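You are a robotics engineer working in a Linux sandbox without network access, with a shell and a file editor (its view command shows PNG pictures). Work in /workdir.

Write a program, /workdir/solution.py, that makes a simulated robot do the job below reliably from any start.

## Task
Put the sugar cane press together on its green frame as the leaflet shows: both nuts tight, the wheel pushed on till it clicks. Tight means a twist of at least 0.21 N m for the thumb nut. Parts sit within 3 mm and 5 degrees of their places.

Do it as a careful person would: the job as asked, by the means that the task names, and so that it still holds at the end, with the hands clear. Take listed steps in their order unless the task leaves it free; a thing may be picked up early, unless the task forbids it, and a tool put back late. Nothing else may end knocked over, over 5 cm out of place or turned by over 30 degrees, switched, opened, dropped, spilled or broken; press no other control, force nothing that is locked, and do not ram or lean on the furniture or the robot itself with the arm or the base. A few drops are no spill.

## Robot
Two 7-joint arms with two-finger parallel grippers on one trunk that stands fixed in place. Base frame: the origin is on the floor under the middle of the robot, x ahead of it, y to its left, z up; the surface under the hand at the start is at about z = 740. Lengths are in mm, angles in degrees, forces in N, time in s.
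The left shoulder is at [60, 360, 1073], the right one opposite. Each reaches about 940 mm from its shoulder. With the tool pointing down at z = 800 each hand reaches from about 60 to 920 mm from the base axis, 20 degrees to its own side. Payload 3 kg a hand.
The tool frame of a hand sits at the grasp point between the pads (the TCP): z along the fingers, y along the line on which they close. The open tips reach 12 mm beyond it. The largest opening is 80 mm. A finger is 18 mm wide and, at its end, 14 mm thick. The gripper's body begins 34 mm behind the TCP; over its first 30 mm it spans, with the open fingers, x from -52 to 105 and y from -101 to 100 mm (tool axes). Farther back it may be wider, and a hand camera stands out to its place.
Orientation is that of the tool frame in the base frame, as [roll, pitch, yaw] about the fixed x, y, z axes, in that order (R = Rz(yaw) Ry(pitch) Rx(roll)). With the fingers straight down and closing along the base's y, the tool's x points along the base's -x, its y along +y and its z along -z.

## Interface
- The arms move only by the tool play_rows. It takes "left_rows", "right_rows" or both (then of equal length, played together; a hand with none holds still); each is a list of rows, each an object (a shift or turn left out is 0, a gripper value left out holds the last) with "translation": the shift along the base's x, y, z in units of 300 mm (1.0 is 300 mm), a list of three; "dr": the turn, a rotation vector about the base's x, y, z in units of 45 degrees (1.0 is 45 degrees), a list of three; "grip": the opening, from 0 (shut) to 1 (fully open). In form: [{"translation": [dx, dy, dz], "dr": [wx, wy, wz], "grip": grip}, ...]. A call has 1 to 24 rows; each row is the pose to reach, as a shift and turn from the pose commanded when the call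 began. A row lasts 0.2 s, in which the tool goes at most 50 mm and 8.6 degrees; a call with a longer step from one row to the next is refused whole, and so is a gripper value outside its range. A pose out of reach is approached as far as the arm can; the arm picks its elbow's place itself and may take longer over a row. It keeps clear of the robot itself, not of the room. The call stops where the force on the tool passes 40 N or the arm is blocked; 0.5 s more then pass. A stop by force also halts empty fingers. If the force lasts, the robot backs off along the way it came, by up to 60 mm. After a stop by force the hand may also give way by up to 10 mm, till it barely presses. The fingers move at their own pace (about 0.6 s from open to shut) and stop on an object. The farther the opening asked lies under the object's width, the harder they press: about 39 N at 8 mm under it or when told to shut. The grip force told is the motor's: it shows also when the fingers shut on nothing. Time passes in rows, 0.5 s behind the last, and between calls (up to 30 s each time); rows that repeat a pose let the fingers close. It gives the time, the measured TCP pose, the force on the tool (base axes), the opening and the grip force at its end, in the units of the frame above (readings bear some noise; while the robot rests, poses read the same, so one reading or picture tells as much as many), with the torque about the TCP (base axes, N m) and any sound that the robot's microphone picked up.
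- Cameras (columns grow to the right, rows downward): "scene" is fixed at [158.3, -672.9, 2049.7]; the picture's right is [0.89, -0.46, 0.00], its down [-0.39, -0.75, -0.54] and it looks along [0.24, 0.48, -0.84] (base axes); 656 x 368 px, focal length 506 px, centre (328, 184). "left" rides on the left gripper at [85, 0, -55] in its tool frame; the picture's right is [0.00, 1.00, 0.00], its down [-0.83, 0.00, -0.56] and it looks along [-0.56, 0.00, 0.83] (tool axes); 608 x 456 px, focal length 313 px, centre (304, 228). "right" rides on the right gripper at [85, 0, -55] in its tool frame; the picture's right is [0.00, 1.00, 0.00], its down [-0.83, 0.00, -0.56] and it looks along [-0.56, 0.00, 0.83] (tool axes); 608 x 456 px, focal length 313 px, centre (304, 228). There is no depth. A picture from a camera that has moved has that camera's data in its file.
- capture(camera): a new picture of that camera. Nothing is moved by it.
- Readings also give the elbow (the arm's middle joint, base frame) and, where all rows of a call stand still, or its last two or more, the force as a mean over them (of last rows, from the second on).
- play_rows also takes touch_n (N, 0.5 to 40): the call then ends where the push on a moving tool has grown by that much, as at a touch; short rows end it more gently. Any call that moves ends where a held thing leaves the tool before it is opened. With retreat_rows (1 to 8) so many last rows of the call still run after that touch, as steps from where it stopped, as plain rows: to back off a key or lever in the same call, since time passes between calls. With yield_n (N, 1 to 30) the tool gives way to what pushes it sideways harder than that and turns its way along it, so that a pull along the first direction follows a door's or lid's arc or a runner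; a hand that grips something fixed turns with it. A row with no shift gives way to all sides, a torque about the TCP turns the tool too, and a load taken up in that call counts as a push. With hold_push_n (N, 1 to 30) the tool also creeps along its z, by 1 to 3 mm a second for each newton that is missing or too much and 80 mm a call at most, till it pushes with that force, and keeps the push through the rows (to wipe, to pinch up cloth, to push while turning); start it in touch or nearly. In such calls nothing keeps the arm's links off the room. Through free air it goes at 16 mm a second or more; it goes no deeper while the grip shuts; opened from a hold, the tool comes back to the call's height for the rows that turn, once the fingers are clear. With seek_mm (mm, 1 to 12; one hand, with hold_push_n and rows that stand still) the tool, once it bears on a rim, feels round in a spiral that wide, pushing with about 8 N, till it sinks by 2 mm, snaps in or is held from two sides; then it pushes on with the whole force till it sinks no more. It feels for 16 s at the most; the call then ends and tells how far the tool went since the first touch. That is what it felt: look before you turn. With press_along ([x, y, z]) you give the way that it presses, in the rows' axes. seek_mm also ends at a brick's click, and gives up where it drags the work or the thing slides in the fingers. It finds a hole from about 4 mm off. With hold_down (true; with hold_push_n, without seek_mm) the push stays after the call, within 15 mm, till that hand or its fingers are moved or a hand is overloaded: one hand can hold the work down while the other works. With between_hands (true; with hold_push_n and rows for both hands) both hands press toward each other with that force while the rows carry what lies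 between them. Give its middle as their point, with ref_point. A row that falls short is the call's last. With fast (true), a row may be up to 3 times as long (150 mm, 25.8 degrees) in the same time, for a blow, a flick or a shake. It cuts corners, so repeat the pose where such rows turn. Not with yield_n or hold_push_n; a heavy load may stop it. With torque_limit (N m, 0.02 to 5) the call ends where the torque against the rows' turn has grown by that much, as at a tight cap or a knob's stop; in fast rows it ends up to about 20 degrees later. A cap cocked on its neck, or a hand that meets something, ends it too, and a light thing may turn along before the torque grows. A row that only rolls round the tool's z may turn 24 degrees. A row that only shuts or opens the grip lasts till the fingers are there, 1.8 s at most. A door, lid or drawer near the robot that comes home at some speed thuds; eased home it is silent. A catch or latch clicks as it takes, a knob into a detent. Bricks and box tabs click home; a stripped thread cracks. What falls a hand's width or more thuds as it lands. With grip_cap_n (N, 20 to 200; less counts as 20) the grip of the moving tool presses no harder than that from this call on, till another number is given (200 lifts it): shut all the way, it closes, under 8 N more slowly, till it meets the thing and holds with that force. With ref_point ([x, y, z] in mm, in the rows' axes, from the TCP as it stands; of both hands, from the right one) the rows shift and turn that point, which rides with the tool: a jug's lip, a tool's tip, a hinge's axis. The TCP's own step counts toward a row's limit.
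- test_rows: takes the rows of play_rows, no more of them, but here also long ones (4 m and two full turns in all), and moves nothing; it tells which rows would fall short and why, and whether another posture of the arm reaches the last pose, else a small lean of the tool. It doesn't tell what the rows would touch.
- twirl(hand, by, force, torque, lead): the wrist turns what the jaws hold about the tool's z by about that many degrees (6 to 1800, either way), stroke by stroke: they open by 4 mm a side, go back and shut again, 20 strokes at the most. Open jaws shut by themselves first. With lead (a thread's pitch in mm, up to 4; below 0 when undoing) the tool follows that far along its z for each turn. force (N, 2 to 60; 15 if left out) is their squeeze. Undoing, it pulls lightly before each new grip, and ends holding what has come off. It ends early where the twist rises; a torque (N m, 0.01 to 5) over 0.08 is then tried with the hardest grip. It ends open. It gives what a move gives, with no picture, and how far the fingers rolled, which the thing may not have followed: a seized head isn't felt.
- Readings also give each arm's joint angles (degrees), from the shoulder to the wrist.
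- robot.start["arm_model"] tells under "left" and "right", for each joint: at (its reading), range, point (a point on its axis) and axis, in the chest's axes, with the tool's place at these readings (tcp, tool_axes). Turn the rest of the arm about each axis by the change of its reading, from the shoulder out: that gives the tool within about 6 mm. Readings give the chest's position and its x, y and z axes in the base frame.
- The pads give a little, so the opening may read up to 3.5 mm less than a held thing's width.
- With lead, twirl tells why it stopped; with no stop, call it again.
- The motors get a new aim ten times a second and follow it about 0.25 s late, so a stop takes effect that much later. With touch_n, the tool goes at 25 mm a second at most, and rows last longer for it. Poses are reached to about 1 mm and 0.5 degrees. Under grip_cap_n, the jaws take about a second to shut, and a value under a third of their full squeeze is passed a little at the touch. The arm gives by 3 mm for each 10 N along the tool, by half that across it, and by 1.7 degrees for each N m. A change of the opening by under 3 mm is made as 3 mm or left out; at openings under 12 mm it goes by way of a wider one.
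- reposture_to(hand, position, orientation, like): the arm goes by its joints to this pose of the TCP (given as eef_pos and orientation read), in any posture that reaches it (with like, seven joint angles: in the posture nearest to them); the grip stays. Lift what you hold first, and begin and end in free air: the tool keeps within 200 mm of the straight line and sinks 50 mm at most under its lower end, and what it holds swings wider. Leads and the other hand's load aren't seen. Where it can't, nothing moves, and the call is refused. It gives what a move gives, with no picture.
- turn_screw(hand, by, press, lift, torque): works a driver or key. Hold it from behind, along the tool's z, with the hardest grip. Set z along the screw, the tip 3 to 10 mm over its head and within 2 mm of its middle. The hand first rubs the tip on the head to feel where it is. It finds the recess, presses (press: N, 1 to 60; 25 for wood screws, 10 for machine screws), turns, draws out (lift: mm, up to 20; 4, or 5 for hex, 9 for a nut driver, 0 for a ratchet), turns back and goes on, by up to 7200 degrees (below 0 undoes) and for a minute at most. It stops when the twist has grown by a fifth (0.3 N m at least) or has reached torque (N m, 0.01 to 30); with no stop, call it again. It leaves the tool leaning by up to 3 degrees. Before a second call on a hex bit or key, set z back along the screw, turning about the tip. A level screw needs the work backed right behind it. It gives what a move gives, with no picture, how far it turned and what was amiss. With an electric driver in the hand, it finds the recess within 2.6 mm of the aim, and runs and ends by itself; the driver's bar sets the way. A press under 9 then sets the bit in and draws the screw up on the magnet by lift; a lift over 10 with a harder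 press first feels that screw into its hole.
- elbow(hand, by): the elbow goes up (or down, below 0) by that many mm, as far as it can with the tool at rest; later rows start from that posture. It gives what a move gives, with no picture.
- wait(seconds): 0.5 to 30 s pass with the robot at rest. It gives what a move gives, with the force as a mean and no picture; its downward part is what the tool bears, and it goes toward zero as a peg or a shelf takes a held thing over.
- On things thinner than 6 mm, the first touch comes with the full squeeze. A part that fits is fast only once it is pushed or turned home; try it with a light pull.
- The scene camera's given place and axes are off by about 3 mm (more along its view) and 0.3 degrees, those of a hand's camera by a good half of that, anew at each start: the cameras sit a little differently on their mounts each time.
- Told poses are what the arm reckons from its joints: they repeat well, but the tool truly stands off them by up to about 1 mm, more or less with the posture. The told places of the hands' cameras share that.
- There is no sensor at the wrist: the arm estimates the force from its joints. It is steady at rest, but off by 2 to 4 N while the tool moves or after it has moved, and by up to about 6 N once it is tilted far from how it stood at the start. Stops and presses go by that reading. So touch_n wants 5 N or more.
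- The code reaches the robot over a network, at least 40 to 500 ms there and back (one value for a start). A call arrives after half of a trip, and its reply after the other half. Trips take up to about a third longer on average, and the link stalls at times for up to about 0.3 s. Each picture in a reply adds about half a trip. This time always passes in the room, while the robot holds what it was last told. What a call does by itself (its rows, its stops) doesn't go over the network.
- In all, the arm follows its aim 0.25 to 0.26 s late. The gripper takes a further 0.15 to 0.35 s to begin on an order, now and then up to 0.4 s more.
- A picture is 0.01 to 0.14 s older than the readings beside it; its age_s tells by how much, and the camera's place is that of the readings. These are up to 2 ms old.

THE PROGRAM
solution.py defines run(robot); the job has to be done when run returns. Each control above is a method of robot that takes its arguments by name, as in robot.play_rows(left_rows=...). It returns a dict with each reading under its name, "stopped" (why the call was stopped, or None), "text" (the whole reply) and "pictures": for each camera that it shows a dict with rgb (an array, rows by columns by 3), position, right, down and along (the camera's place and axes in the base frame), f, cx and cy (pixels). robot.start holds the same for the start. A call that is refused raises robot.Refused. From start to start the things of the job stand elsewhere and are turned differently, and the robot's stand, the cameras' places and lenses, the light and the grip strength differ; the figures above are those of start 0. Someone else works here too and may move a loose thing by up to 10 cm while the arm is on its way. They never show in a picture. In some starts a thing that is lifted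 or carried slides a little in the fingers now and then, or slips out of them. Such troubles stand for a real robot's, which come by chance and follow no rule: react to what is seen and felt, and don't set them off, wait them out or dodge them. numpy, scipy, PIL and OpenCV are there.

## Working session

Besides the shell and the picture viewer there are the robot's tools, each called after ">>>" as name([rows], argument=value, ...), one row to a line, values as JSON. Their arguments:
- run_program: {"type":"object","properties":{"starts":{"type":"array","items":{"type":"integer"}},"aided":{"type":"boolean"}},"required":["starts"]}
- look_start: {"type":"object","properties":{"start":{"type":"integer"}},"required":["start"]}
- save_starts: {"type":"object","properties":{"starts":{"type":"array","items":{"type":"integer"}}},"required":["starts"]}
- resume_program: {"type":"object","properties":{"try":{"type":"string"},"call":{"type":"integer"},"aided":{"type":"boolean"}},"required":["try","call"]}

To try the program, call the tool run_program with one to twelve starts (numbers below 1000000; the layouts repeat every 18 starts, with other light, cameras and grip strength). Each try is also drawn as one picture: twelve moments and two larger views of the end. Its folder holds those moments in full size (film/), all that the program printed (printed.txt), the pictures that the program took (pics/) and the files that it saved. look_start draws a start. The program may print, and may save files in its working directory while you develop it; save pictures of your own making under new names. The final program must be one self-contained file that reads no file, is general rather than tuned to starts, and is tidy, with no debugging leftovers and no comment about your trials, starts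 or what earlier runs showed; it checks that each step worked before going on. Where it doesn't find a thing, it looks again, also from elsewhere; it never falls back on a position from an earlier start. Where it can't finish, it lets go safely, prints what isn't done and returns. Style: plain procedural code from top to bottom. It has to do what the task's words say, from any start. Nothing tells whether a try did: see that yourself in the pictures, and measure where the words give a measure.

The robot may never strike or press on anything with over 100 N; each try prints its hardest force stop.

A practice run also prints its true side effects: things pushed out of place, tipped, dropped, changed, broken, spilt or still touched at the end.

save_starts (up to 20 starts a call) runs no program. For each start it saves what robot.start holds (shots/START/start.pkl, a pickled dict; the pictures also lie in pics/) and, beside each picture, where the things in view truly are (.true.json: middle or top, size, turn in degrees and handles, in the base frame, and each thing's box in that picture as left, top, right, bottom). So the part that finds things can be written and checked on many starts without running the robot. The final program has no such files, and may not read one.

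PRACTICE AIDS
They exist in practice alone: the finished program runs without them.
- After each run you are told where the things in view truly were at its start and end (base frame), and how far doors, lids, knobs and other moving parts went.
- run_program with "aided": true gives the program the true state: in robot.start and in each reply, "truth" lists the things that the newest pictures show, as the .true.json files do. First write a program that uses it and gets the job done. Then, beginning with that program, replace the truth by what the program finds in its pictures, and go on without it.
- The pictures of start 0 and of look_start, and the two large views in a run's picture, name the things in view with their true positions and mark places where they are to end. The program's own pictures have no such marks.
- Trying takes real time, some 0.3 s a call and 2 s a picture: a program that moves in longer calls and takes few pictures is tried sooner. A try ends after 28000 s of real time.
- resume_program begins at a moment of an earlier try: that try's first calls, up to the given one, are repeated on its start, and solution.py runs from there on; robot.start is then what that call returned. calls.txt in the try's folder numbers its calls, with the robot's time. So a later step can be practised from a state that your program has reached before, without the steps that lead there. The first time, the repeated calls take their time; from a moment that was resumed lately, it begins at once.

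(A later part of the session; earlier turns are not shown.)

```bash
cd /workdir && cat src/35_search.py src/40_arm.py src/42_hand.py src/45_grips.py
```

```text
# ---------------------------------------------------------------- finding things on the table

def ramp(values, low, high):
    return ((values - low) / (high - low)).clip(0, 1)


def add_colours(view):
    """Adds maps of the materials' colours, judged against the table's, and of the edges' directions."""
    logs = np.log(cv2.GaussianBlur(view["rgb"].astype(np.float32), (0, 0), 1.0) + 6)
    tint = np.dstack([logs[..., 0] - logs[..., 1], logs[..., 2] - logs[..., 1]])
    tints, lights, table = tint[::4, ::4].reshape(-1, 2), logs[::4, ::4].mean(2).ravel(), np.array([0.07, -0.2])
    for width in (0.07, 0.05, 0.04, 0.03, 0.03):
        weights = np.exp(-((tints - table) ** 2).sum(1) / width ** 2) + 1e-12
        table = weights @ tints / weights.sum()
    warm, blue = np.moveaxis(tint - table, 2, 0)
    light = logs.mean(2) - weights @ lights / weights.sum()
    red, green, yellow = ramp(warm, 0.3, 0.5) * ramp(blue, -0.4, -0.2), ramp(-warm, 0.15, 0.3), ramp(-blue, 0.25, 0.5)
    plain, glare = (1 - red) * (1 - green), ramp(view["rgb"][..., 1].astype(np.float32), 235, 250)
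    view["colours"] = dict(red=red, green=green, brass=np.maximum(yellow * plain, 0.6 * glare),
                           wood=ramp(warm, 0.06, 0.14) * (1 - red) * ramp(blue, -0.7, -0.45),
                           pale=ramp(blue, 0.02, 0.08) * plain, dark=ramp(-light, 0.3, 0.7) * plain * (1 - yellow))
    across, down = (cv2.Sobel(view["tone"], cv2.CV_32F, dx, 1 - dx) / 4 for dx in (1, 0))
    xx, yy, xy = (across ** 2).sum(2), (down ** 2).sum(2), (across * down).sum(2)
    view["directions"] = np.dstack([xx - yy, 2 * xy]) / (xx + yy + 20 ** 2)[..., None]


def models_of(things):
    return [(KINDS[thing["kind"]]["model"], thing["pose"]) for thing in things]


def unexplained(view, known, table):
    """The view, with a map of the pixels on the table that neither the fingers nor the known things cover."""
    if "colours" not in view:
        add_colours(view)
    top = box(*(np.linspace(low, high, 30) for low, high in zip(table["low"], table["high"])), (table["z"],))
    covered = view["blind"] | 1 - silhouette(view, [top[apply(inverse(view["pose"]), top)[:, 2] > 30]], np.eye(4), 0)
    for model, pose in models_of(known):
        if apply(inverse(view["pose"]) @ pose, model["middle"])[2] > model["radius"] / 2:
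            covered |= silhouette(view, model["pieces"], pose, 2)
    return dict(view, free=(1 - covered).astype(np.float32))


def shown_by(views, point):
    """The views that have this point in an uncovered part of the picture, the nearest first."""
    good = [v for v in views if sample(v["free"], project(v, point)[None, None] + [[(0, 0), (8, 0), (-8, 0), (0, 8), (0, -8)]],
                                       cv2.BORDER_CONSTANT).max() > 0]
    return sorted(good, key=lambda v: np.linalg.norm(v["pose"][:3, 3] - point))


def likely_spots(what, views, table, count):
    """The places on the table that have most of this kind's colour about them."""
    model = what["model"]
    xs, ys = (np.arange(low + 15, high - 15, 4.0) for low, high in zip(table["low"], table["high"]))
    height = table["z"] + min(apply(what["rests"][0], model["middle"])[2], 30)
    plane = np.dstack([*np.meshgrid(xs, ys, indexing="ij"), np.full((len(xs), len(ys)), height)])
    total = sum(sample(np.dstack([v["colours"][what["colour"]] * v["free"], v["free"]]), project(v, plane), cv2.BORDER_CONSTANT)
                for v in views)
    near, around = (cv2.GaussianBlur(total[..., 0] / (total[..., 1] + 0.3), (0, 0), min(model["radius"], 110) / k) for k in (12, 4))
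    merit = near - around * (model["radius"] < 40)
    spots = []
    while len(spots) < count and merit.max() > 0.05:
        i, j = np.unravel_index(merit.argmax(), merit.shape)
        spots.append(plane[i, j])
        merit[np.linalg.norm(plane - plane[i, j], axis=2) < min(0.8 * model["radius"], 65)] = 0
    return spots


def scan(what, views, spot, table, rests):
    """Tries the ways that the thing can lie, at all headings, round about the spot. Gives the best poses."""
    model = dict(what["model"], edges=thinned(what["model"]["edges"], 400))
    step, turn_step = np.clip(model["radius"] / 10, 2.5, 10), np.clip(700 / model["radius"], 3, 15)
    offsets = np.arange(-(count := max(6, int(model["radius"] / 17))), count + 1) * step
    offsets = box(offsets, offsets, (0,))
    maps = []
    for view in views:
        blur = 0.5 * step * view["f"] / np.linalg.norm(view["pose"][:3, 3] - spot)
        directions = cv2.GaussianBlur(view["directions"] * view["free"][..., None], (0, 0), blur) * max(1, blur / 1.3)
        maps.append([np.dstack([directions, view["free"]])]
                    + [np.dstack([view["colours"][colour] * view["free"], view["free"]]) for colour, _ in what["paint"]])
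    found = []
    for rest in rests:
        period = 360 / sum(abs(rest[2, :3] @ (same[:3, :3] @ rest[2, :3]) - 1) < 0.01 for same in what["alike"])
        for yaw in np.arange(-30, 31, turn_step) if what["faces_robot"] else np.arange(0, period, turn_step):
            pose = shift(spot[0], spot[1], table["z"]) @ turn(z=yaw) @ rest
            sums = np.zeros((len(maps[0]), len(offsets), 2))
            for view, (edge_map, *colour_maps) in zip(views, maps):
                points, tangents = (thinned(rows, 90) for rows in visible_edges(model, pose, view))
                if len(points):
                    along = unit(project(view, apply(pose, points + tangents)) - project(view, apply(pose, points)))
                    seen = sample(edge_map, project(view, apply(pose, points) + offsets[:, None]), cv2.BORDER_CONSTANT)
                    agree = seen[..., 0] * (along[:, 1] ** 2 - along[:, 0] ** 2) - seen[..., 1] * 2 * along[:, 0] * along[:, 1]
                    sums[0] += np.c_[agree.mean(1), seen[..., 2].mean(1)]
                for k, (colour_map, (_, places)) in enumerate(zip(colour_maps, what["paint"])):
                    sums[k + 1] += sample(colour_map, project(view, apply(pose, places) + offsets[:, None]), cv2.BORDER_CONSTANT).mean(1)
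            means = sums[..., 0] / (sums[..., 1] + 0.3)
            merit = means[0] + 0.5 * means[1:].mean(0)
            found.append((merit.max(), shift(*offsets[merit.argmax()]) @ pose))
    return [pose for _, pose in sorted(found, key=lambda entry: -entry[0])]


def colour_share(what, pose, views):
    """How well the colours that the views show at this pose agree with the kind's (0 to 1)."""
    shares = []
    for colour, places in what["paint"]:
        total = sum(sample(np.dstack([v["colours"][colour] * v["free"], v["free"]]), project(v, apply(pose, places))[None],
                           cv2.BORDER_CONSTANT)[0].mean(0) for v in views)
        shares.append(total[0] / (total[1] + 0.1))
    return min(shares)


def lying_freedom(what, off):
    """How far a thing that lies on the table may be off its pose, along and about the base's axes."""
    play = max(what["play"], 0.5)
    return np.array([off, off, play, play, play, off])


def search(names, views, known, table, fallen=False):
    """Looks all over the table for things of these kinds, one for each name. Gives those that it finds."""
    views, others, offers = [unexplained(view, known, table) for view in views], models_of(known), []
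    for name in sorted(set(names)):
        what = KINDS[name]
        model, rests = dict(what["model"], edges=thinned(what["model"]["edges"], 900)), what["falls" if fallen else "rests"]
        for spot in likely_spots(what, views, table, len(names) + 3):
            near = shown_by(views, spot)[:3]
            for pose in scan(what, near, spot, table, rests)[:2 + len(rests)] if near else []:
                reaches = (8, 6, 4, 3, 2, 1.5) if model["radius"] > 40 else (3, 3, 2, 1.5)
                pose, share = fit(model, pose, near, lying_freedom(what, 10), reaches, others)
                offers.append(dict(kind=name, pose=pose, merit=share * ramp(colour_share(what, pose, near), 0.1, 0.5)))
    found, wanted = [], list(names)
    for offer in sorted(offers, key=lambda offer: -offer["merit"]):
        if offer["merit"] > 0.3 and offer["kind"] in wanted and not any(overlap(offer, other) for other in found + known):
            wanted.remove(offer["kind"])
            found.append(offer)
    return found + (search(wanted, views, known + found, table, fallen) if found and wanted else [])


def overlap(one, other):
    """Whether two things would be in one another."""
    (model, pose), (other_model, other_pose) = models_of([one, other])
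    small, large = sorted([(model, pose), (other_model, other_pose)], key=lambda entry: entry[0]["radius"])
    points = apply(inverse(large[1]) @ small[1], thinned(small[0]["skin"], 300))
    if one["kind"] in ("pan", "strainer") and other["kind"] in ("pan", "strainer"):
        return np.linalg.norm(pose[:2, 3] - other_pose[:2, 3]) < 60
    return np.mean(depth_in(large[0]["solids"], points) > -1) > 0.15


# ---------------------------------------------------------------- the arms' kinematics

def read_arm(start, hand):
    """The arm's joints in the base frame, at the readings of the start."""
    model, chest = start["arm_model"][hand], shift(*start["chest position"])
    chest[:3, :3] = np.transpose(start["chest axes"])
    tool = shift(*model["tcp"])
    tool[:3, :3] = Rotation.from_matrix(np.transpose(model["tool_axes"])).as_matrix()
    low, high = np.transpose(model["range"])
    return dict(hand=hand, side=1 if hand == "left" else -1, at=np.array(model["at"]), low=low, high=high, points=apply(chest, model["point"]),
                axes=unit(np.array(model["axis"]) @ chest[:3, :3].T), tool=chest @ tool)


def arm_chain(arm, postures):
    """For each posture (a row of seven angles): the joints' points, the joints' axes and the tool's pose."""
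    moved = np.tile(np.eye(4), (len(postures), 1, 1))
    points, axes = np.empty((2, len(postures), 7, 3))
    for j, (point, axis) in enumerate(zip(arm["points"], arm["axes"])):
        points[:, j], axes[:, j] = moved[:, :3, :3] @ point + moved[:, :3, 3], moved[:, :3, :3] @ axis
        angle, spin = np.radians(postures[:, j] - arm["at"][j])[:, None, None], np.zeros((4, 4))
        spin[:3, :3] = np.cross(np.eye(3), axis)
        spin[:3, 3] = np.cross(point, axis)
        moved = moved @ (np.eye(4) + np.sin(angle) * spin + (1 - np.cos(angle)) * spin @ spin)
    return points, axes, moved @ arm["tool"]


def strain(arm, postures):
    """How awkward the postures are (near the joints' ends, elbow swung out), and its slope per degree."""
    half = (arm["high"] - arm["low"]) / 2
    out, swing = (postures - arm["low"]) / half - 1, np.array([0.3, 0, 1, 0, 0.15, 0, 0]) / 90 ** 2
    return (2 * out ** 8 + swing * postures ** 2).sum(1), 16 * out ** 7 / half + 2 * swing * postures


def solve_arm(arm, targets, postures, rounds=30, relax=300.0):
    """From these postures on, finds postures that reach the targets. Gives them, and which of them do reach."""
    for k in range(rounds + 1):
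        points, axes, tools = arm_chain(arm, postures)
        twist = Rotation.from_matrix(targets[:, :3, :3] @ tools[:, :3, :3].transpose(0, 2, 1)).as_rotvec()
        miss = np.c_[targets[:, :3, 3] - tools[:, :3, 3], 200 * twist]
        if k == rounds:
            return postures, np.linalg.norm(miss, axis=1) < 1.5
        rates = np.radians(np.concatenate([np.cross(axes, tools[:, None, :3, 3] - points), 200 * axes], axis=2))
        ease = (-relax * (k < rounds - 4) * strain(arm, postures)[1]).clip(-8, 8)
        rest = miss - np.einsum("nji,nj->ni", rates, ease)
        step = ease + (rates @ np.linalg.solve(rates.transpose(0, 2, 1) @ rates + 0.02 * np.eye(6), rest[..., None]))[..., 0]
        step /= np.maximum(1, np.abs(step).max(1, keepdims=True) / 25)
        postures = (postures + step).clip(arm["low"] + 3, arm["high"] - 3)


# ---------------------------------------------------------------- the hand, its camera and the room they need

HANDS = ("left", "right")
DOWN = np.diag([-1.0, 1, -1, 1])
MOUNT = shift(85.2, 0, -54.5) @ turn(-26.81, -26.81, 87.08)


def block(xs, ys, zs):
    """A box as its pose and half sizes."""
    return shift(*np.mean([xs, ys, zs], axis=1)), np.abs(np.diff([xs, ys, zs]).ravel()) / 2


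def finger_blocks(opening):
    layers = [((-9.2, 9.2), 0, 14.4, (-4, 12.3)), ((-10, 10), 1, 21, (-12, -4)), ((-10.5, 10.5), 1, 28, (-34, -12))]
    return [block(xs, (s * (opening / 2 + inner), s * (opening / 2 + outer)), zs) for xs, inner, outer, zs in layers for s in BOTH]


def hand_blocks(opening):
    """The hand as boxes in the tool's axes: fingers, body, plug, wrist, its bulge and cable, the camera's stalk, the camera."""
    return finger_blocks(opening) + [
        block((-22, 22), (-103, 103), (-105, -34)), block((-52.5, -20), (-17, 17), (-79, -42)),
        block((-44, 44), (-44, 44), (-190, -100)), block((-32, 32), (-95, 95), (-148, -105)),
        (shift(55, 0, -81) @ turn(y=-20), np.array([34, 6, 6])), (shift(93, 0, -66) @ turn(y=-34), np.array([15, 17, 15]))]


def part_block(model, pose):
    low, high = model["corners"].min(0), model["corners"].max(0)
    return pose @ shift(*(low + high) / 2), (high - low) / 2


def block_corners(blocks):
    return [apply(pose, box(BOTH, BOTH, BOTH) * half) for pose, half in blocks]


def block_gaps(blocks, poses, points, most):
    """For each pose of the blocks, the gap between them and the nearest of the points (up to a most)."""
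    backs, halves = np.array([inverse(pose) for pose, _ in blocks]), np.array([half for _, half in blocks])
    corners, gaps = np.vstack(block_corners(blocks)), []
    low, high = corners.min(0) - most, corners.max(0) + most
    for pose in poses:
        x, y, z = near = inverse(pose)[:3, :3] @ points.T + inverse(pose)[:3, 3:]
        near = near[:, (z < high[2]) & (z > low[2]) & (x > low[0]) & (x < high[0]) & (y > low[1]) & (y < high[1])]
        beyond = np.abs(backs[:, :3, :3] @ near + backs[:, :3, 3:]) - halves[..., None]
        gaps.append(beyond.max(1).min(initial=most))
    return np.array(gaps)


def arm_balls(arm, postures):
    """Balls that enclose the arm down to the wrist, for each posture: their centres and radii."""
    points, axes, tools = arm_chain(arm, postures)
    shoulder, bend, elbow, wrist = (points[:, j] for j in (1, 2, 3, 5))
    back, side = arm["side"] * axes[:, 4], -arm["side"] * axes[:, 5]
    balls = [((shoulder + bend) / 2, 72), (bend, 80), (elbow + 45 * axes[:, 3], 70), (elbow - 45 * axes[:, 3], 70)]
    balls += [(wrist + along * back + across * side, radius)
              for along, across, radius in ((280, 0, 68), (205, 15, 62), (140, 55, 55), (75, 78, 52), (0, 75, 56), (0, 30, 56), (0, -8, 57))]
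    balls += [(tools[:, :3, 3] - behind * tools[:, :3, 2], 54) for behind in (195, 245)]
    return np.stack([centre for centre, _ in balls], axis=1), np.array([radius for _, radius in balls])


def pads_shape():
    """The edges of the finger pads that the hand's own camera sees when the fingers are wide open."""
    lines = [((7.94, 41, 10.59), (7.94, 49, 10.82)), ((7.94, 50.11, 9.75), (7.94, 50.2, -3.25)), ((5.94, 49.15, -4.45), (-8.06, 49.15, -4.45)),
             ((-10.06, 42, -4.18), (-10.06, 48.5, -4.39)), ((-10.06, 40.8, -3.25), (-10.06, 40.8, 1.75))]
    rows = [np.r_[point, unit(ends[1] - ends[0]), 1, 0, 0, 0, 0, -1]
            for s in BOTH for ends in np.array(lines) * (1, s, 1) for point in np.linspace(*ends, 12)]
    return dict(edges=np.array(rows), middle=np.zeros(3), radius=0.0)


def make_view(picture, opening, mount_error):
    """A hand camera's picture, made ready for fitting. The tool's pose comes with it."""
    told = shift(*picture["position"])
    told[:3, :3] = Rotation.from_matrix(np.c_[picture["right"], picture["down"], picture["along"]]).as_matrix()
    tool = told @ inverse(MOUNT)
    view = dict(tool=tool, pose=tool @ mount_error @ MOUNT, f=picture["f"], centre=np.array([picture["cx"], picture["cy"]]) - 0.5,
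                rgb=picture["rgb"], tone=cv2.GaussianBlur((255 * (picture["rgb"] / 255) ** 0.7).astype(np.float32), (0, 0), 0.6))
    view["blind"] = silhouette(view, block_corners(finger_blocks(opening)), tool, 2)
    return view


def find_mount_error(pictures):
    """How far the camera sits off its place on the hand, told from where it sees the open fingers."""
    views = [make_view(picture, 80, np.eye(4)) for picture in pictures]
    views = [dict(view, pose=MOUNT, blind=0 * view["blind"]) for view in views]
    tries = [fit(pads_shape(), shift(*off), views, np.array([5, 5, 5, 0, 0, 0]), (6, 4, 2, 1.5))
             for off in box((-2.5, 0, 2.5), (-2, 0, 2), (-2, 0, 2))]
    pads, share = max(tries, key=lambda entry: entry[1])
    return inverse(pads) if share > 0.5 else np.eye(4)


# ---------------------------------------------------------------- how the parts are held, and where they go

X, Y, Z = np.eye(3)


def grips(points, closing, toward, width, lean=0, cost=0.0, short=0.0, seats=True):
    """Tool poses in a part's axes. The fingers close along one axis and point along another, or lean up to so far about
    the first; the TCP stays short of the point by so much. seats: whether the part can be fitted with such a grip."""
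    found = []
    for point, side, angle in itertools.product(points, BOTH, range(-lean, lean + 1, 15)):
        pose = shift(*point)
        pose[:3, :3] = np.c_[np.cross(side * closing, toward), side * closing, toward]
        found.append(dict(pose=pose @ turn(y=angle) @ shift(z=-short), width=width, cost=cost + (angle / 30) ** 2, seats=seats))
    return found


def handling(name, ways, stops, lets):
    """ways: the grips; each gets the openings that clear the part, with the gap left. stops: where the part waits
    over its seat while the camera lines it up. lets: where it may be let go of, from its seat, each with a cost."""
    path, skin = [shift(z=-back) for back in (0, 6, 15, 30)], KINDS[name]["model"]["skin"]
    for way in ways:
        gaps = [(opening, block_gaps(hand_blocks(opening), way["pose"] @ path, skin, 8).min())
                for opening in way["width"] + np.array([14, 9, 5])]
        way["openings"] = [(opening, gap) for opening, gap in gaps if gap > 1]
    KINDS[name].update(grips=[way for way in ways if way["openings"]], stops=stops, lets=lets)


def describe_handling():
    def heights(*values):
        return [value * Z for value in values]

    def drops(*values):
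        return [(shift(z=value), value / 10) for value in values]

    handling("pan", grips([(-73.3, 0, 21)], X, -Z, 1.5, 30) + grips([(45, 47, 21), (-45, 47, 21)], Y, -Z, 1.5, 30, 1.5),
             heights(175, 16), drops(0))
    handling("strainer", grips([(0, 0, 30)], X, -Z, 7.8, 30), heights(175, 38),
             [(shift(x=-58) @ turn(y=-tilt) @ shift(x=58), tilt / 10) for tilt in (9, 12, 15, 18)])
    for name, stops in (("plain roller", heights(125, 14)), ("drive roller", heights(75, 14))):
        handling(name, grips([(0, 12, 3)], X, -Z, 48.6, 30) + grips([(0, 0, 3), (0, 22, 3)], X, -Z, 48.6, 30, 0.5), stops, drops(0))
    handling("bronze bearing", grips(box((5, -5), (0,), (38, 41)), Y, -Z, 21, 45, short=4)
             + grips([(0, 0, 36)], X, -Z, 36, 45, 1, 4, False), heights(115, 84), drops(0, 4, 8))
    handling("nylon bearing", grips([(0, 0, 23)], Y, -Z, 21, 45, short=4) + grips([(7, 0, 23), (-7, 0, 23)], Y, -Z, 21, 45, 1, 4)
             + grips([(0, 0, 20)], X, -Z, 36, 45, 1, 4, False),
             heights(66, 35), drops(0, 4, 8, 12))
    funnel = [way for a in range(0, 180, 45) for way in grips([(-15, 0, 0)], turn(x=a)[:3, 1], X, 38, 30, 3, 4)]
    handling("guard", grips([(0, 0, 44)], X, -Z, 5, 30) + grips([(0, 25, 44), (0, -25, 44)], X, -Z, 5, 30, 0.7) + funnel
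             + grips([(1, 0, 31.3)], Z, -X, 37.4, 45, 0.5, 4) + grips([(1, 38.8, 0)], Y, -X, 52.4, 45, 0.5, 4),
             [138 * Z - 2 * X, 64 * Z - X], drops(0, 5, 10))
    handling("top plate", grips([(0, 0, 20)], X, -Z, 14, 30, short=4), heights(50, 29), drops(0))
    handling("nut", grips([(0, 0, 15.5)], Y, -Z, 29.2) + grips([(0, 0, 11)], Y, -Z, 29.2, 45, 1, 6.5, False), heights(45, 21), drops(0))
    handling("wheel", [way for a in range(0, 180, 30) for way in grips([(0, 0, 22)], turn(z=a)[:3, 1], -Z, 30.2, 15, short=4)],
             heights(70, 27), [(turn(z=a), 0) for a in range(0, 360, 30)])


describe_handling()

# The leaflet's steps, in its order: the part and its seat in the frame's axes.
STEPS = [("pan", shift(-36, 0, 10)), ("strainer", shift(-36, 0, 11.5)), ("plain roller", shift(z=84)),
         ("bronze bearing", shift(0, 63, 85)), ("bronze bearing", shift(0, -63, 85)), ("drive roller", shift(z=134)),
         ("nylon bearing", shift(0, 63, 133)), ("nylon bearing", shift(0, -63, 133)), ("guard", shift(-43.1, 0, 110)),
         ("top plate", shift(z=164)), ("nut", shift(-26, 63, 172)), ("nut", shift(26, -63, 172)),
         ("wheel", shift(0, -85, 134) @ turn(x=90))]
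PARTS = [name for name, _ in STEPS]
```

```bash
cd /workdir && cat src/50_room.py src/55_plan.py src/60_moves.py
```

```text
# ---------------------------------------------------------------- keeping clear of things

def hand_skin(opening):
    return np.vstack([hull_skin(corners, 7) for corners in block_corners(hand_blocks(opening))])


def room_of(cell, things, arms=()):
    """What has to be kept clear of: points on these things, on these arms and on both arms' pedestals."""
    ball = hull_skin(box(BOTH, BOTH, BOTH), 0.4)
    points = [apply(pose, model["skin"]) for model, pose in models_of(things)]
    points += [lathe([(95, -h) for h in range(130, 340, 30)], at=arm["points"][1]) for arm in cell["arms"].values()]
    for arm in arms:
        centres, radii = arm_balls(arm, arm["posture"][None])
        points += [centre + radius * unit(ball) for centre, radius in zip(centres[0], radii)]
        points.append(apply(arm["now"], hand_skin(arm["opening"])))
    points = np.vstack(points)
    return dict(points=points, tree=cKDTree(points), table=cell["table"])


def wall_gaps(room, points):
    """How far points are from the table's top, the wall behind it and the railing at its right end."""
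    table = room["table"]
    return np.min([points[..., 2] - table["z"], table["high"][0] - points[..., 0], points[..., 1] - table["low"][1]], axis=0)


def hand_gaps(room, blocks, tools, most):
    corners = np.vstack(block_corners(blocks))
    to_walls = [wall_gaps(room, apply(tool, corners)).min() for tool in tools]
    return np.minimum(to_walls, block_gaps(blocks, tools, room["points"], most))


def arm_gaps(room, arm, postures):
    centres, radii = arm_balls(arm, postures)
    return (np.minimum(room["tree"].query(centres, distance_upper_bound=150)[0], wall_gaps(room, centres)) - radii).min(1)


def other_arm(cell, arm):
    return cell["arms"][HANDS[arm["hand"] == HANDS[0]]]


def postures_for(room, arm, tools):
    """For each tool pose, the easiest posture that keeps the arm clear, and its cost (infinite where there is none)."""
    seeds = [(0, 0, 0, 110, bend, 70, roll) for bend in (0, 70, -70) for roll in (-130, -45, 40)]
    seeds = np.array(seeds if (tools[:, 2, 2] > -0.8).any() else seeds[:3], float)
    postures, reached = solve_arm(arm, np.repeat(tools, len(seeds), 0), np.tile(seeds, (len(tools), 1)))
    costs = posture_costs(room, arm, postures, reached).reshape(len(tools), -1)
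    return postures.reshape(len(tools), -1, 7)[np.arange(len(tools)), costs.argmin(1)], costs.min(1)


def posture_costs(room, arm, postures, reached):
    gaps = arm_gaps(room, arm, postures)
    return np.where(reached & (gaps > 3), strain(arm, postures)[0] + 15 / gaps.clip(3, 60), np.inf)


def route(cell, arm, goal):
    """Postures by which the arm gets to this one without coming near anything; none if there is no such way."""
    room = room_of(cell, [thing for thing in cell["things"] if thing is not arm["load"]], [other_arm(cell, arm)])
    blocks = hand_blocks(arm["opening"])
    if arm["load"]:
        blocks.append(part_block(KINDS[arm["load"]["kind"]]["model"], arm["hold"]))

    def leg_cost(begin, end):
        postures = np.linspace(begin, end, 3 + int(np.abs(end - begin).max() / 4))
        gaps = np.minimum(hand_gaps(room, blocks, arm_chain(arm, postures)[2], 35), arm_gaps(room, arm, postures))
        wanted = np.minimum(np.minimum(gaps[0] + 6 * np.arange(len(gaps)), gaps[-1] + 6 * np.arange(len(gaps))[::-1]), 35)
        if gaps.min() < min(8, gaps[0] - 1, gaps[-1] - 1):
            return np.inf
        return 1 + len(gaps) / 10 + (wanted - gaps).clip(0).max() / 3

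    def raised(posture):
        tools = np.array([shift(z=rise) @ arm_chain(arm, posture[None])[2][0] for rise in (80, 180, 300)])
        postures, reached = solve_arm(arm, tools, np.tile(posture, (len(tools), 1)), relax=100)
        return list(postures[reached])

    begin = arm["posture"]
    best = leg_cost(begin, goal), [goal]
    if best[0] > 2.5 + np.abs(goal - begin).max() / 40:
        firsts = [(0, [])] + [(leg_cost(begin, posture), [posture]) for posture in raised(begin)]
        lasts = [(0, [goal])] + [(leg_cost(posture, goal), [posture, goal]) for posture in raised(goal)]
        for middle in ([], [arm["home"]]):
            for (before, first), (after, last) in itertools.product(firsts, lasts):
                if before + after + 1 < best[0]:
                    marks = ([begin] + first)[-1:] + middle + last[:1]
                    cost = before + after + sum(leg_cost(*leg) for leg in zip(marks, marks[1:]))
                    best = min(best, (cost, first + middle + last), key=lambda entry: entry[0])
            if best[0] < np.inf:
                break
    return best[1] if best[0] < np.inf else []


# ---------------------------------------------------------------- choosing hands, grips and postures

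BACK_OFFS = (110, 50)
LIFT = 60 * Z
AWKWARD = 7.5


def stations(cell, thing, places, lift, numbers):
    """The ways in which a hand can hold the thing at one of these places (pose, cost), by the grips of these numbers.
    Open, it comes or leaves along its fingers; shut, it comes or leaves by the lift, a shift in the base frame."""
    what, room = KINDS[thing["kind"]], room_of(cell, [other for other in cell["things"] if other is not thing])
    offers, around = [], []
    for place, _ in places:
        near = room["tree"].query_ball_point(place[:3, 3], what["model"]["radius"] + 220)
        around.append(dict(room, points=room["points"][near]))
    for number in numbers:
        grip = what["grips"][number]
        shut, opened = hand_blocks(grip["width"]), [hand_blocks(opening) for opening, _ in grip["openings"]]
        for ((place, cost), near), same in itertools.product(zip(places, around), what["alike"]):
            tool = place @ same @ grip["pose"]
            if tool[2, 2] > 0.1 or hand_gaps(near, opened[-1], [tool], 1)[0] < 0.5:
                continue
            gap = hand_gaps(near, shut, [shift(*lift * part) @ tool for part in (0.1, 0.25, 0.5, 1)], 10).min()
            path, best = [tool @ shift(z=-back) for back in (0, 20, 50)], (np.inf, 0)
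            for blocks, (opening, own_gap) in zip(opened, grip["openings"]):
                if gap > 0.5 and 3 / own_gap + 4 / gap < best[0]:
                    least = min(gap, hand_gaps(near, blocks, path, 10).min())
                    best = min(best, (3 / own_gap + 4 / least if least > 0.5 else np.inf, opening))
            if best[0] < np.inf:
                roomy = hand_gaps(near, opened[0], [tool @ shift(z=-back) for back in (70, 90, 110)], 5).min() > 3
                offers += [dict(thing=thing, number=number, grip=grip, place=place, same=same, tool=tool, opening=best[1], back=back,
                                cost=cost + grip["cost"] / 2 + best[0] + 50 / back) for back in BACK_OFFS[not roomy:]]
    offers = sorted(offers, key=lambda offer: offer["cost"])[:500]
    return [station for arm in cell["arms"].values() for station in reachable(room, arm, offers, lift)]


def reachable(room, arm, offers, lift):
    """Those of the offers that this arm can reach, with its postures when backed off and when lifted."""
    if not offers:
        return []
    tools = np.array([offer["tool"] for offer in offers])
    postures, costs = postures_for(room, arm, tools)
    costs += (-arm["side"] * tools[:, 1, 3]).clip(0) / 250
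    backs = np.array([shift(z=-offer["back"]) for offer in offers])
    ends = [solve_arm(arm, moved, postures, 12, 100) for moved in (tools @ backs, shift(*lift) @ tools)]
    costs += sum(posture_costs(room, arm, *end) for end in ends) / 4
    return [dict(offer, arm=arm, cost=offer["cost"] + cost, backed=backed, lifted=lifted)
            for offer, cost, backed, lifted in zip(offers, costs, ends[0][0], ends[1][0]) if cost < np.inf]


def pick_stations(cell, thing):
    """The ways to pick the thing up. A hemmed-in bearing may be taken askew: it turns with the closing jaws."""
    numbers = range(len(KINDS[thing["kind"]]["grips"]))
    found = stations(cell, thing, [(thing["pose"], 0)], LIFT, numbers)
    if "bearing" in thing["kind"] and min([station["cost"] for station in found], default=np.inf) > AWKWARD:
        found += stations(cell, thing, [(thing["pose"] @ turn(z=skew), 2 + abs(skew) / 10) for skew in (10, -10, 20, -20)], LIFT, numbers)
    return found


def seat_stations(cell, thing, seat):
    what, seat = KINDS[thing["kind"]], cell["frame"]["pose"] @ seat
    return stations(cell, thing, [(seat @ let, cost) for let, cost in what["lets"]], seat[:3, :3] @ what["stops"][0],
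                    [number for number, grip in enumerate(what["grips"]) if grip["seats"]])


def cheapest(found):
    """The cheapest station for each hand and grip, the best first."""
    best = {}
    for station in sorted(found, key=lambda station: station["cost"]):
        best.setdefault((station["arm"]["hand"], station["number"]), station)
    return best


def best_plan(plans):
    return min(filter(None, plans), key=lambda plan: plan["cost"], default=None)


def direct_plan(picks, puts):
    """The best pick and put by the same hand and grip, if there is one."""
    puts = cheapest(puts)
    return best_plan(dict(pick=pick, put=puts[key], cost=pick["cost"] + puts[key]["cost"])
                     for key, pick in cheapest(picks).items() if key in puts)


def handover_plan(cell, picks, puts):
    """The best pick by one hand and put by the other, with the way in which they meet, if there is one."""
    pairs = [(pick, put) for pick in cheapest(picks).values() for put in cheapest(puts).values() if pick["arm"] is not put["arm"]]
    plans = []
    for pick, put in sorted(pairs, key=lambda pair: pair[0]["cost"] + pair[1]["cost"])[:150]:
        giver = np.vstack([hand_skin(opening) for opening in (pick["grip"]["width"], pick["opening"])])
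        for same in KINDS[pick["thing"]["kind"]]["alike"]:
            between = inverse(pick["grip"]["pose"]) @ pick["same"].T @ same @ put["grip"]["pose"]
            path = [between @ shift(z=-back) for back in (0, 25, 60)] + [shift(z=back) @ between for back in (25, 60)]
            gap = block_gaps(hand_blocks(put["grip"]["openings"][0][0]), path, giver, 15).min()
            meeting = gap > 3 and meeting_for(cell, pick["thing"], pick["arm"], put["arm"], between)
            if meeting:
                plans.append(dict(pick=pick, put=put, meeting=meeting, cost=pick["cost"] + put["cost"] + meeting["cost"] + 12 / gap + 4))
        if len(plans) >= 5:
            break
    return best_plan(plans)


def meeting_for(cell, thing, giver, taker, between):
    """Where two hands can meet, if the taker's tool stands like this to the giver's."""
    left, right = (Z, between[:3, 2])[::giver["side"]]
    across = unit(right - left + 1e-3 * X)
    up = unit(np.cross(np.cross(across, -left - right + 1e-3 * (X + Y)), across))
    level = np.eye(4)
    level[:3, :3] = np.cross(across, up), across, up
    spots = box((480, 580), (-120, 0, 120), (cell["table"]["z"] + 340,))
    gives = np.array([shift(*spot) @ turn(*angles) @ level for spot in spots for angles in box((0, 30, -30), (0, -35), (0,))])
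    room = room_of(cell, [other for other in cell["things"] if other is not thing])
    (give, give_costs), (take, take_costs) = postures_for(room, giver, gives), postures_for(room, taker, gives @ between)
    (ones, radii), (others, _) = arm_balls(giver, give), arm_balls(taker, take)
    gaps = (np.linalg.norm(ones[:, :, None] - others[:, None], axis=3) - radii - radii[:, None]).min((1, 2))
    backed, reached = solve_arm(taker, gives @ between @ shift(z=-BACK_OFFS[0]), take, 12, 100)
    costs = np.where(reached & (gaps > 25), give_costs + take_costs + 60 / gaps.clip(25), np.inf)
    k = costs.argmin()
    return dict(cost=costs[k], give=give[k], backed=backed[k], between=between) if costs[k] < np.inf else None


def free_places(cell, thing):
    """Places on the table, away from the press, where the thing could be put down: (pose, cost)."""
    what, frame = KINDS[thing["kind"]], cell["frame"]["pose"]
    flat = cKDTree(room_of(cell, [other for other in cell["things"] if other is not thing])["points"][:, :2])
    local = box(np.arange(-220, 260, 15), np.arange(-480, 530, 15), (0,))
    spots, span = apply(frame, local), np.linalg.norm(apply(what["rests"][0], what["model"]["corners"])[:, :2], axis=1).max()
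    free = np.minimum(flat.query(spots[:, :2])[0], spots[:, 0] - cell["table"]["low"][0] - 15) - span
    costs = 40 / free.clip(8, 70) + np.linalg.norm(spots - thing["pose"][:3, 3], axis=1) / 400
    costs[(free < 8) | ((np.abs(local[:, 1] - 10) < 190) & (local[:, 0] > -140))] = np.inf
    places = []
    while len(places) < 24 and costs.min() < np.inf:
        spot = spots[costs.argmin()]
        places += [(shift(*spot) @ turn(z=yaw) @ what["rests"][0], costs.min()) for yaw in range(0, 360 // min(len(what["alike"]), 2), 45)]
        costs[np.linalg.norm(spots - spot, axis=1) < 130] = np.inf
    return places


def park_plan(cell, thing):
    """The best way to put the thing down elsewhere, so that it can be taken from there when its turn comes."""
    picks, places = list(cheapest(pick_stations(cell, thing)).values())[:8], free_places(cell, thing)
    if not picks or not places:
        return None
    later, seat = at_its_turn(cell, thing)
    puts = cheapest(seat_stations(later, thing, seat))
    numbers = {station["number"] for station in list(puts.values())[:4]}
    onward = [s for s in stations(later, thing, places, LIFT, numbers) if (s["arm"]["hand"], s["number"]) in puts]
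    onward = onward or [dict(s, cost=s["cost"] + 6) for s in stations(later, thing, places, LIFT, {pick["number"] for pick in picks})]
    places = [(place, cost + min(s["cost"] for s in onward if s["place"] is place))
              for place, cost in places if any(s["place"] is place for s in onward)]
    plan = direct_plan(picks, stations(cell, thing, places, LIFT, {pick["number"] for pick in picks}))
    return plan and dict(plan, aside=True)


def at_its_turn(cell, thing):
    """The cell as it will be when this part's turn comes, and the part's seat."""
    earlier = STEPS[:PARTS.index(thing["kind"])]
    things = [other for other in cell["things"] if other is thing or other["kind"] not in dict(earlier)]
    things += [dict(kind=name, pose=cell["frame"]["pose"] @ seat) for name, seat in earlier]
    return dict(cell, things=things), dict(STEPS)[thing["kind"]]


def seat_plan(cell, things, seat):
    """The best way to get one of these like things into the seat."""
    picks, puts = [pick for thing in things for pick in pick_stations(cell, thing)], seat_stations(cell, things[0], seat)
    return direct_plan(picks, puts) or handover_plan(cell, picks, puts)


def lies_badly(cell, thing):
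    """Whether a part lies in the way of the work, or will be hard to get at when its turn comes."""
    x, y, _ = apply(inverse(cell["frame"]["pose"]) @ thing["pose"], KINDS[thing["kind"]]["model"]["skin"]).T
    if ((np.abs(x + 33) < 80) & (np.abs(y) < 70)).any():
        return True
    later, seat = at_its_turn(cell, thing)
    plan = seat_plan(later, [thing], seat)
    return not plan or plan["pick"]["cost"] > AWKWARD or ("meeting" in plan and thing["kind"] != "guard")


# ---------------------------------------------------------------- moving the robot

class Setback(Exception):
    """A step went wrong: the robot has to look again and make a new plan."""


def told_pose(reply, hand):
    pose = shift(*reply[hand + "_eef_pos"])
    pose[:3, :3] = Rotation.from_euler("xyz", reply[hand + "_orientation"], degrees=True).as_matrix()
    return pose


def command(cell, arm, control, **arguments):
    """Calls one of the robot's controls and notes the arm's readings. Losing the load is a setback."""
    try:
        reply = getattr(cell["robot"], control)(**arguments)
    except cell["robot"].Refused as refusal:
        raise Setback(f"the robot refused a move: {refusal}")
    LOGCALL(cell, arm, control, arguments, reply)  #dbg
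    hand = arm["hand"]
    arm.update(posture=np.array(reply[hand + "_joint angles"]), opening=reply[hand + "_gripper_width"], now=told_pose(reply, hand))
    if arm["load"] and (arm["opening"] < arm["width"] - 5 or "left the" in (reply["stopped"] or "")):
        lose_load(cell, arm)
    return reply


def lose_load(cell, arm):
    thing, arm["load"] = arm["load"], None
    forget(cell, thing)
    raise Setback(f"the {thing['kind']} is out of the fingers")


def forget(cell, thing):
    cell["things"] = [other for other in cell["things"] if other is not thing]


def slide(cell, arm, goal, step=20.0, **options):
    """Moves the tool straight to the goal, by about so many mm a row, easing in and out. Gives why it stopped short, if it did."""
    way, spin = goal[:3, 3] - arm["now"][:3, 3], turn_vector(goal @ inverse(arm["now"]))
    count = min(24, int(max(np.linalg.norm(way) / step, np.linalg.norm(spin) / 4)) + 1)
    rows = [dict(translation=list(way * part / 300), dr=list(spin * part / 45))
            for part in np.sin(np.linspace(0, np.pi / 2, count + 1)[1:]) ** 2]
    stopped = command(cell, arm, "play_rows", **{arm["hand"] + "_rows": rows}, **options)["stopped"]
    if not stopped:
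        arm["now"] = goal
    return stopped


def creep(cell, arm, goal, step=5.0, touch=7.0):
    """Slides to the goal through what should be free air. At a touch it goes back, which is a setback."""
    begin = arm["now"]
    if slide(cell, arm, goal, step, touch_n=touch) and apart(arm["now"], goal)[0] > 1.5:
        slide(cell, arm, begin)
        raise Setback("the hand touched something on its way")


def set_jaws(cell, arm, opening):
    command(cell, arm, "play_rows", **{arm["hand"] + "_rows": [dict(grip=float(np.clip(opening / 80, 0, 1)))]})


def swing(cell, arm, posture, halvings=2):
    """Takes the arm to the posture by its joints."""
    tool = arm_chain(arm, posture[None])[2][0]
    angles = Rotation.from_matrix(tool[:3, :3]).as_euler("xyz", degrees=True)
    load = arm["load"]
    try:
        reply = command(cell, arm, "reposture_to", hand=arm["hand"], position=list(tool[:3, 3]), orientation=list(angles), like=list(posture))
    except Setback:
        if not halvings or arm["load"] is not load:
            raise
        for part in ((arm["posture"] + posture) / 2, posture):
            swing(cell, arm, part, halvings - 1)
        return
    if reply["stopped"]:
        raise Setback(f"the arm was stopped: {reply['stopped']}")


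def travel(cell, arm, goal):
    """Takes the arm to the posture by a way that is clear."""
    if np.abs(goal - arm["posture"]).max() > 2:
        postures = route(cell, arm, goal)
        if not postures:
            raise Setback("there is no clear way for the arm")
        for posture in postures:
            swing(cell, arm, posture)


def make_way_for(cell, arm):
    idle = other_arm(cell, arm)
    travel(cell, idle, idle["home"])
```

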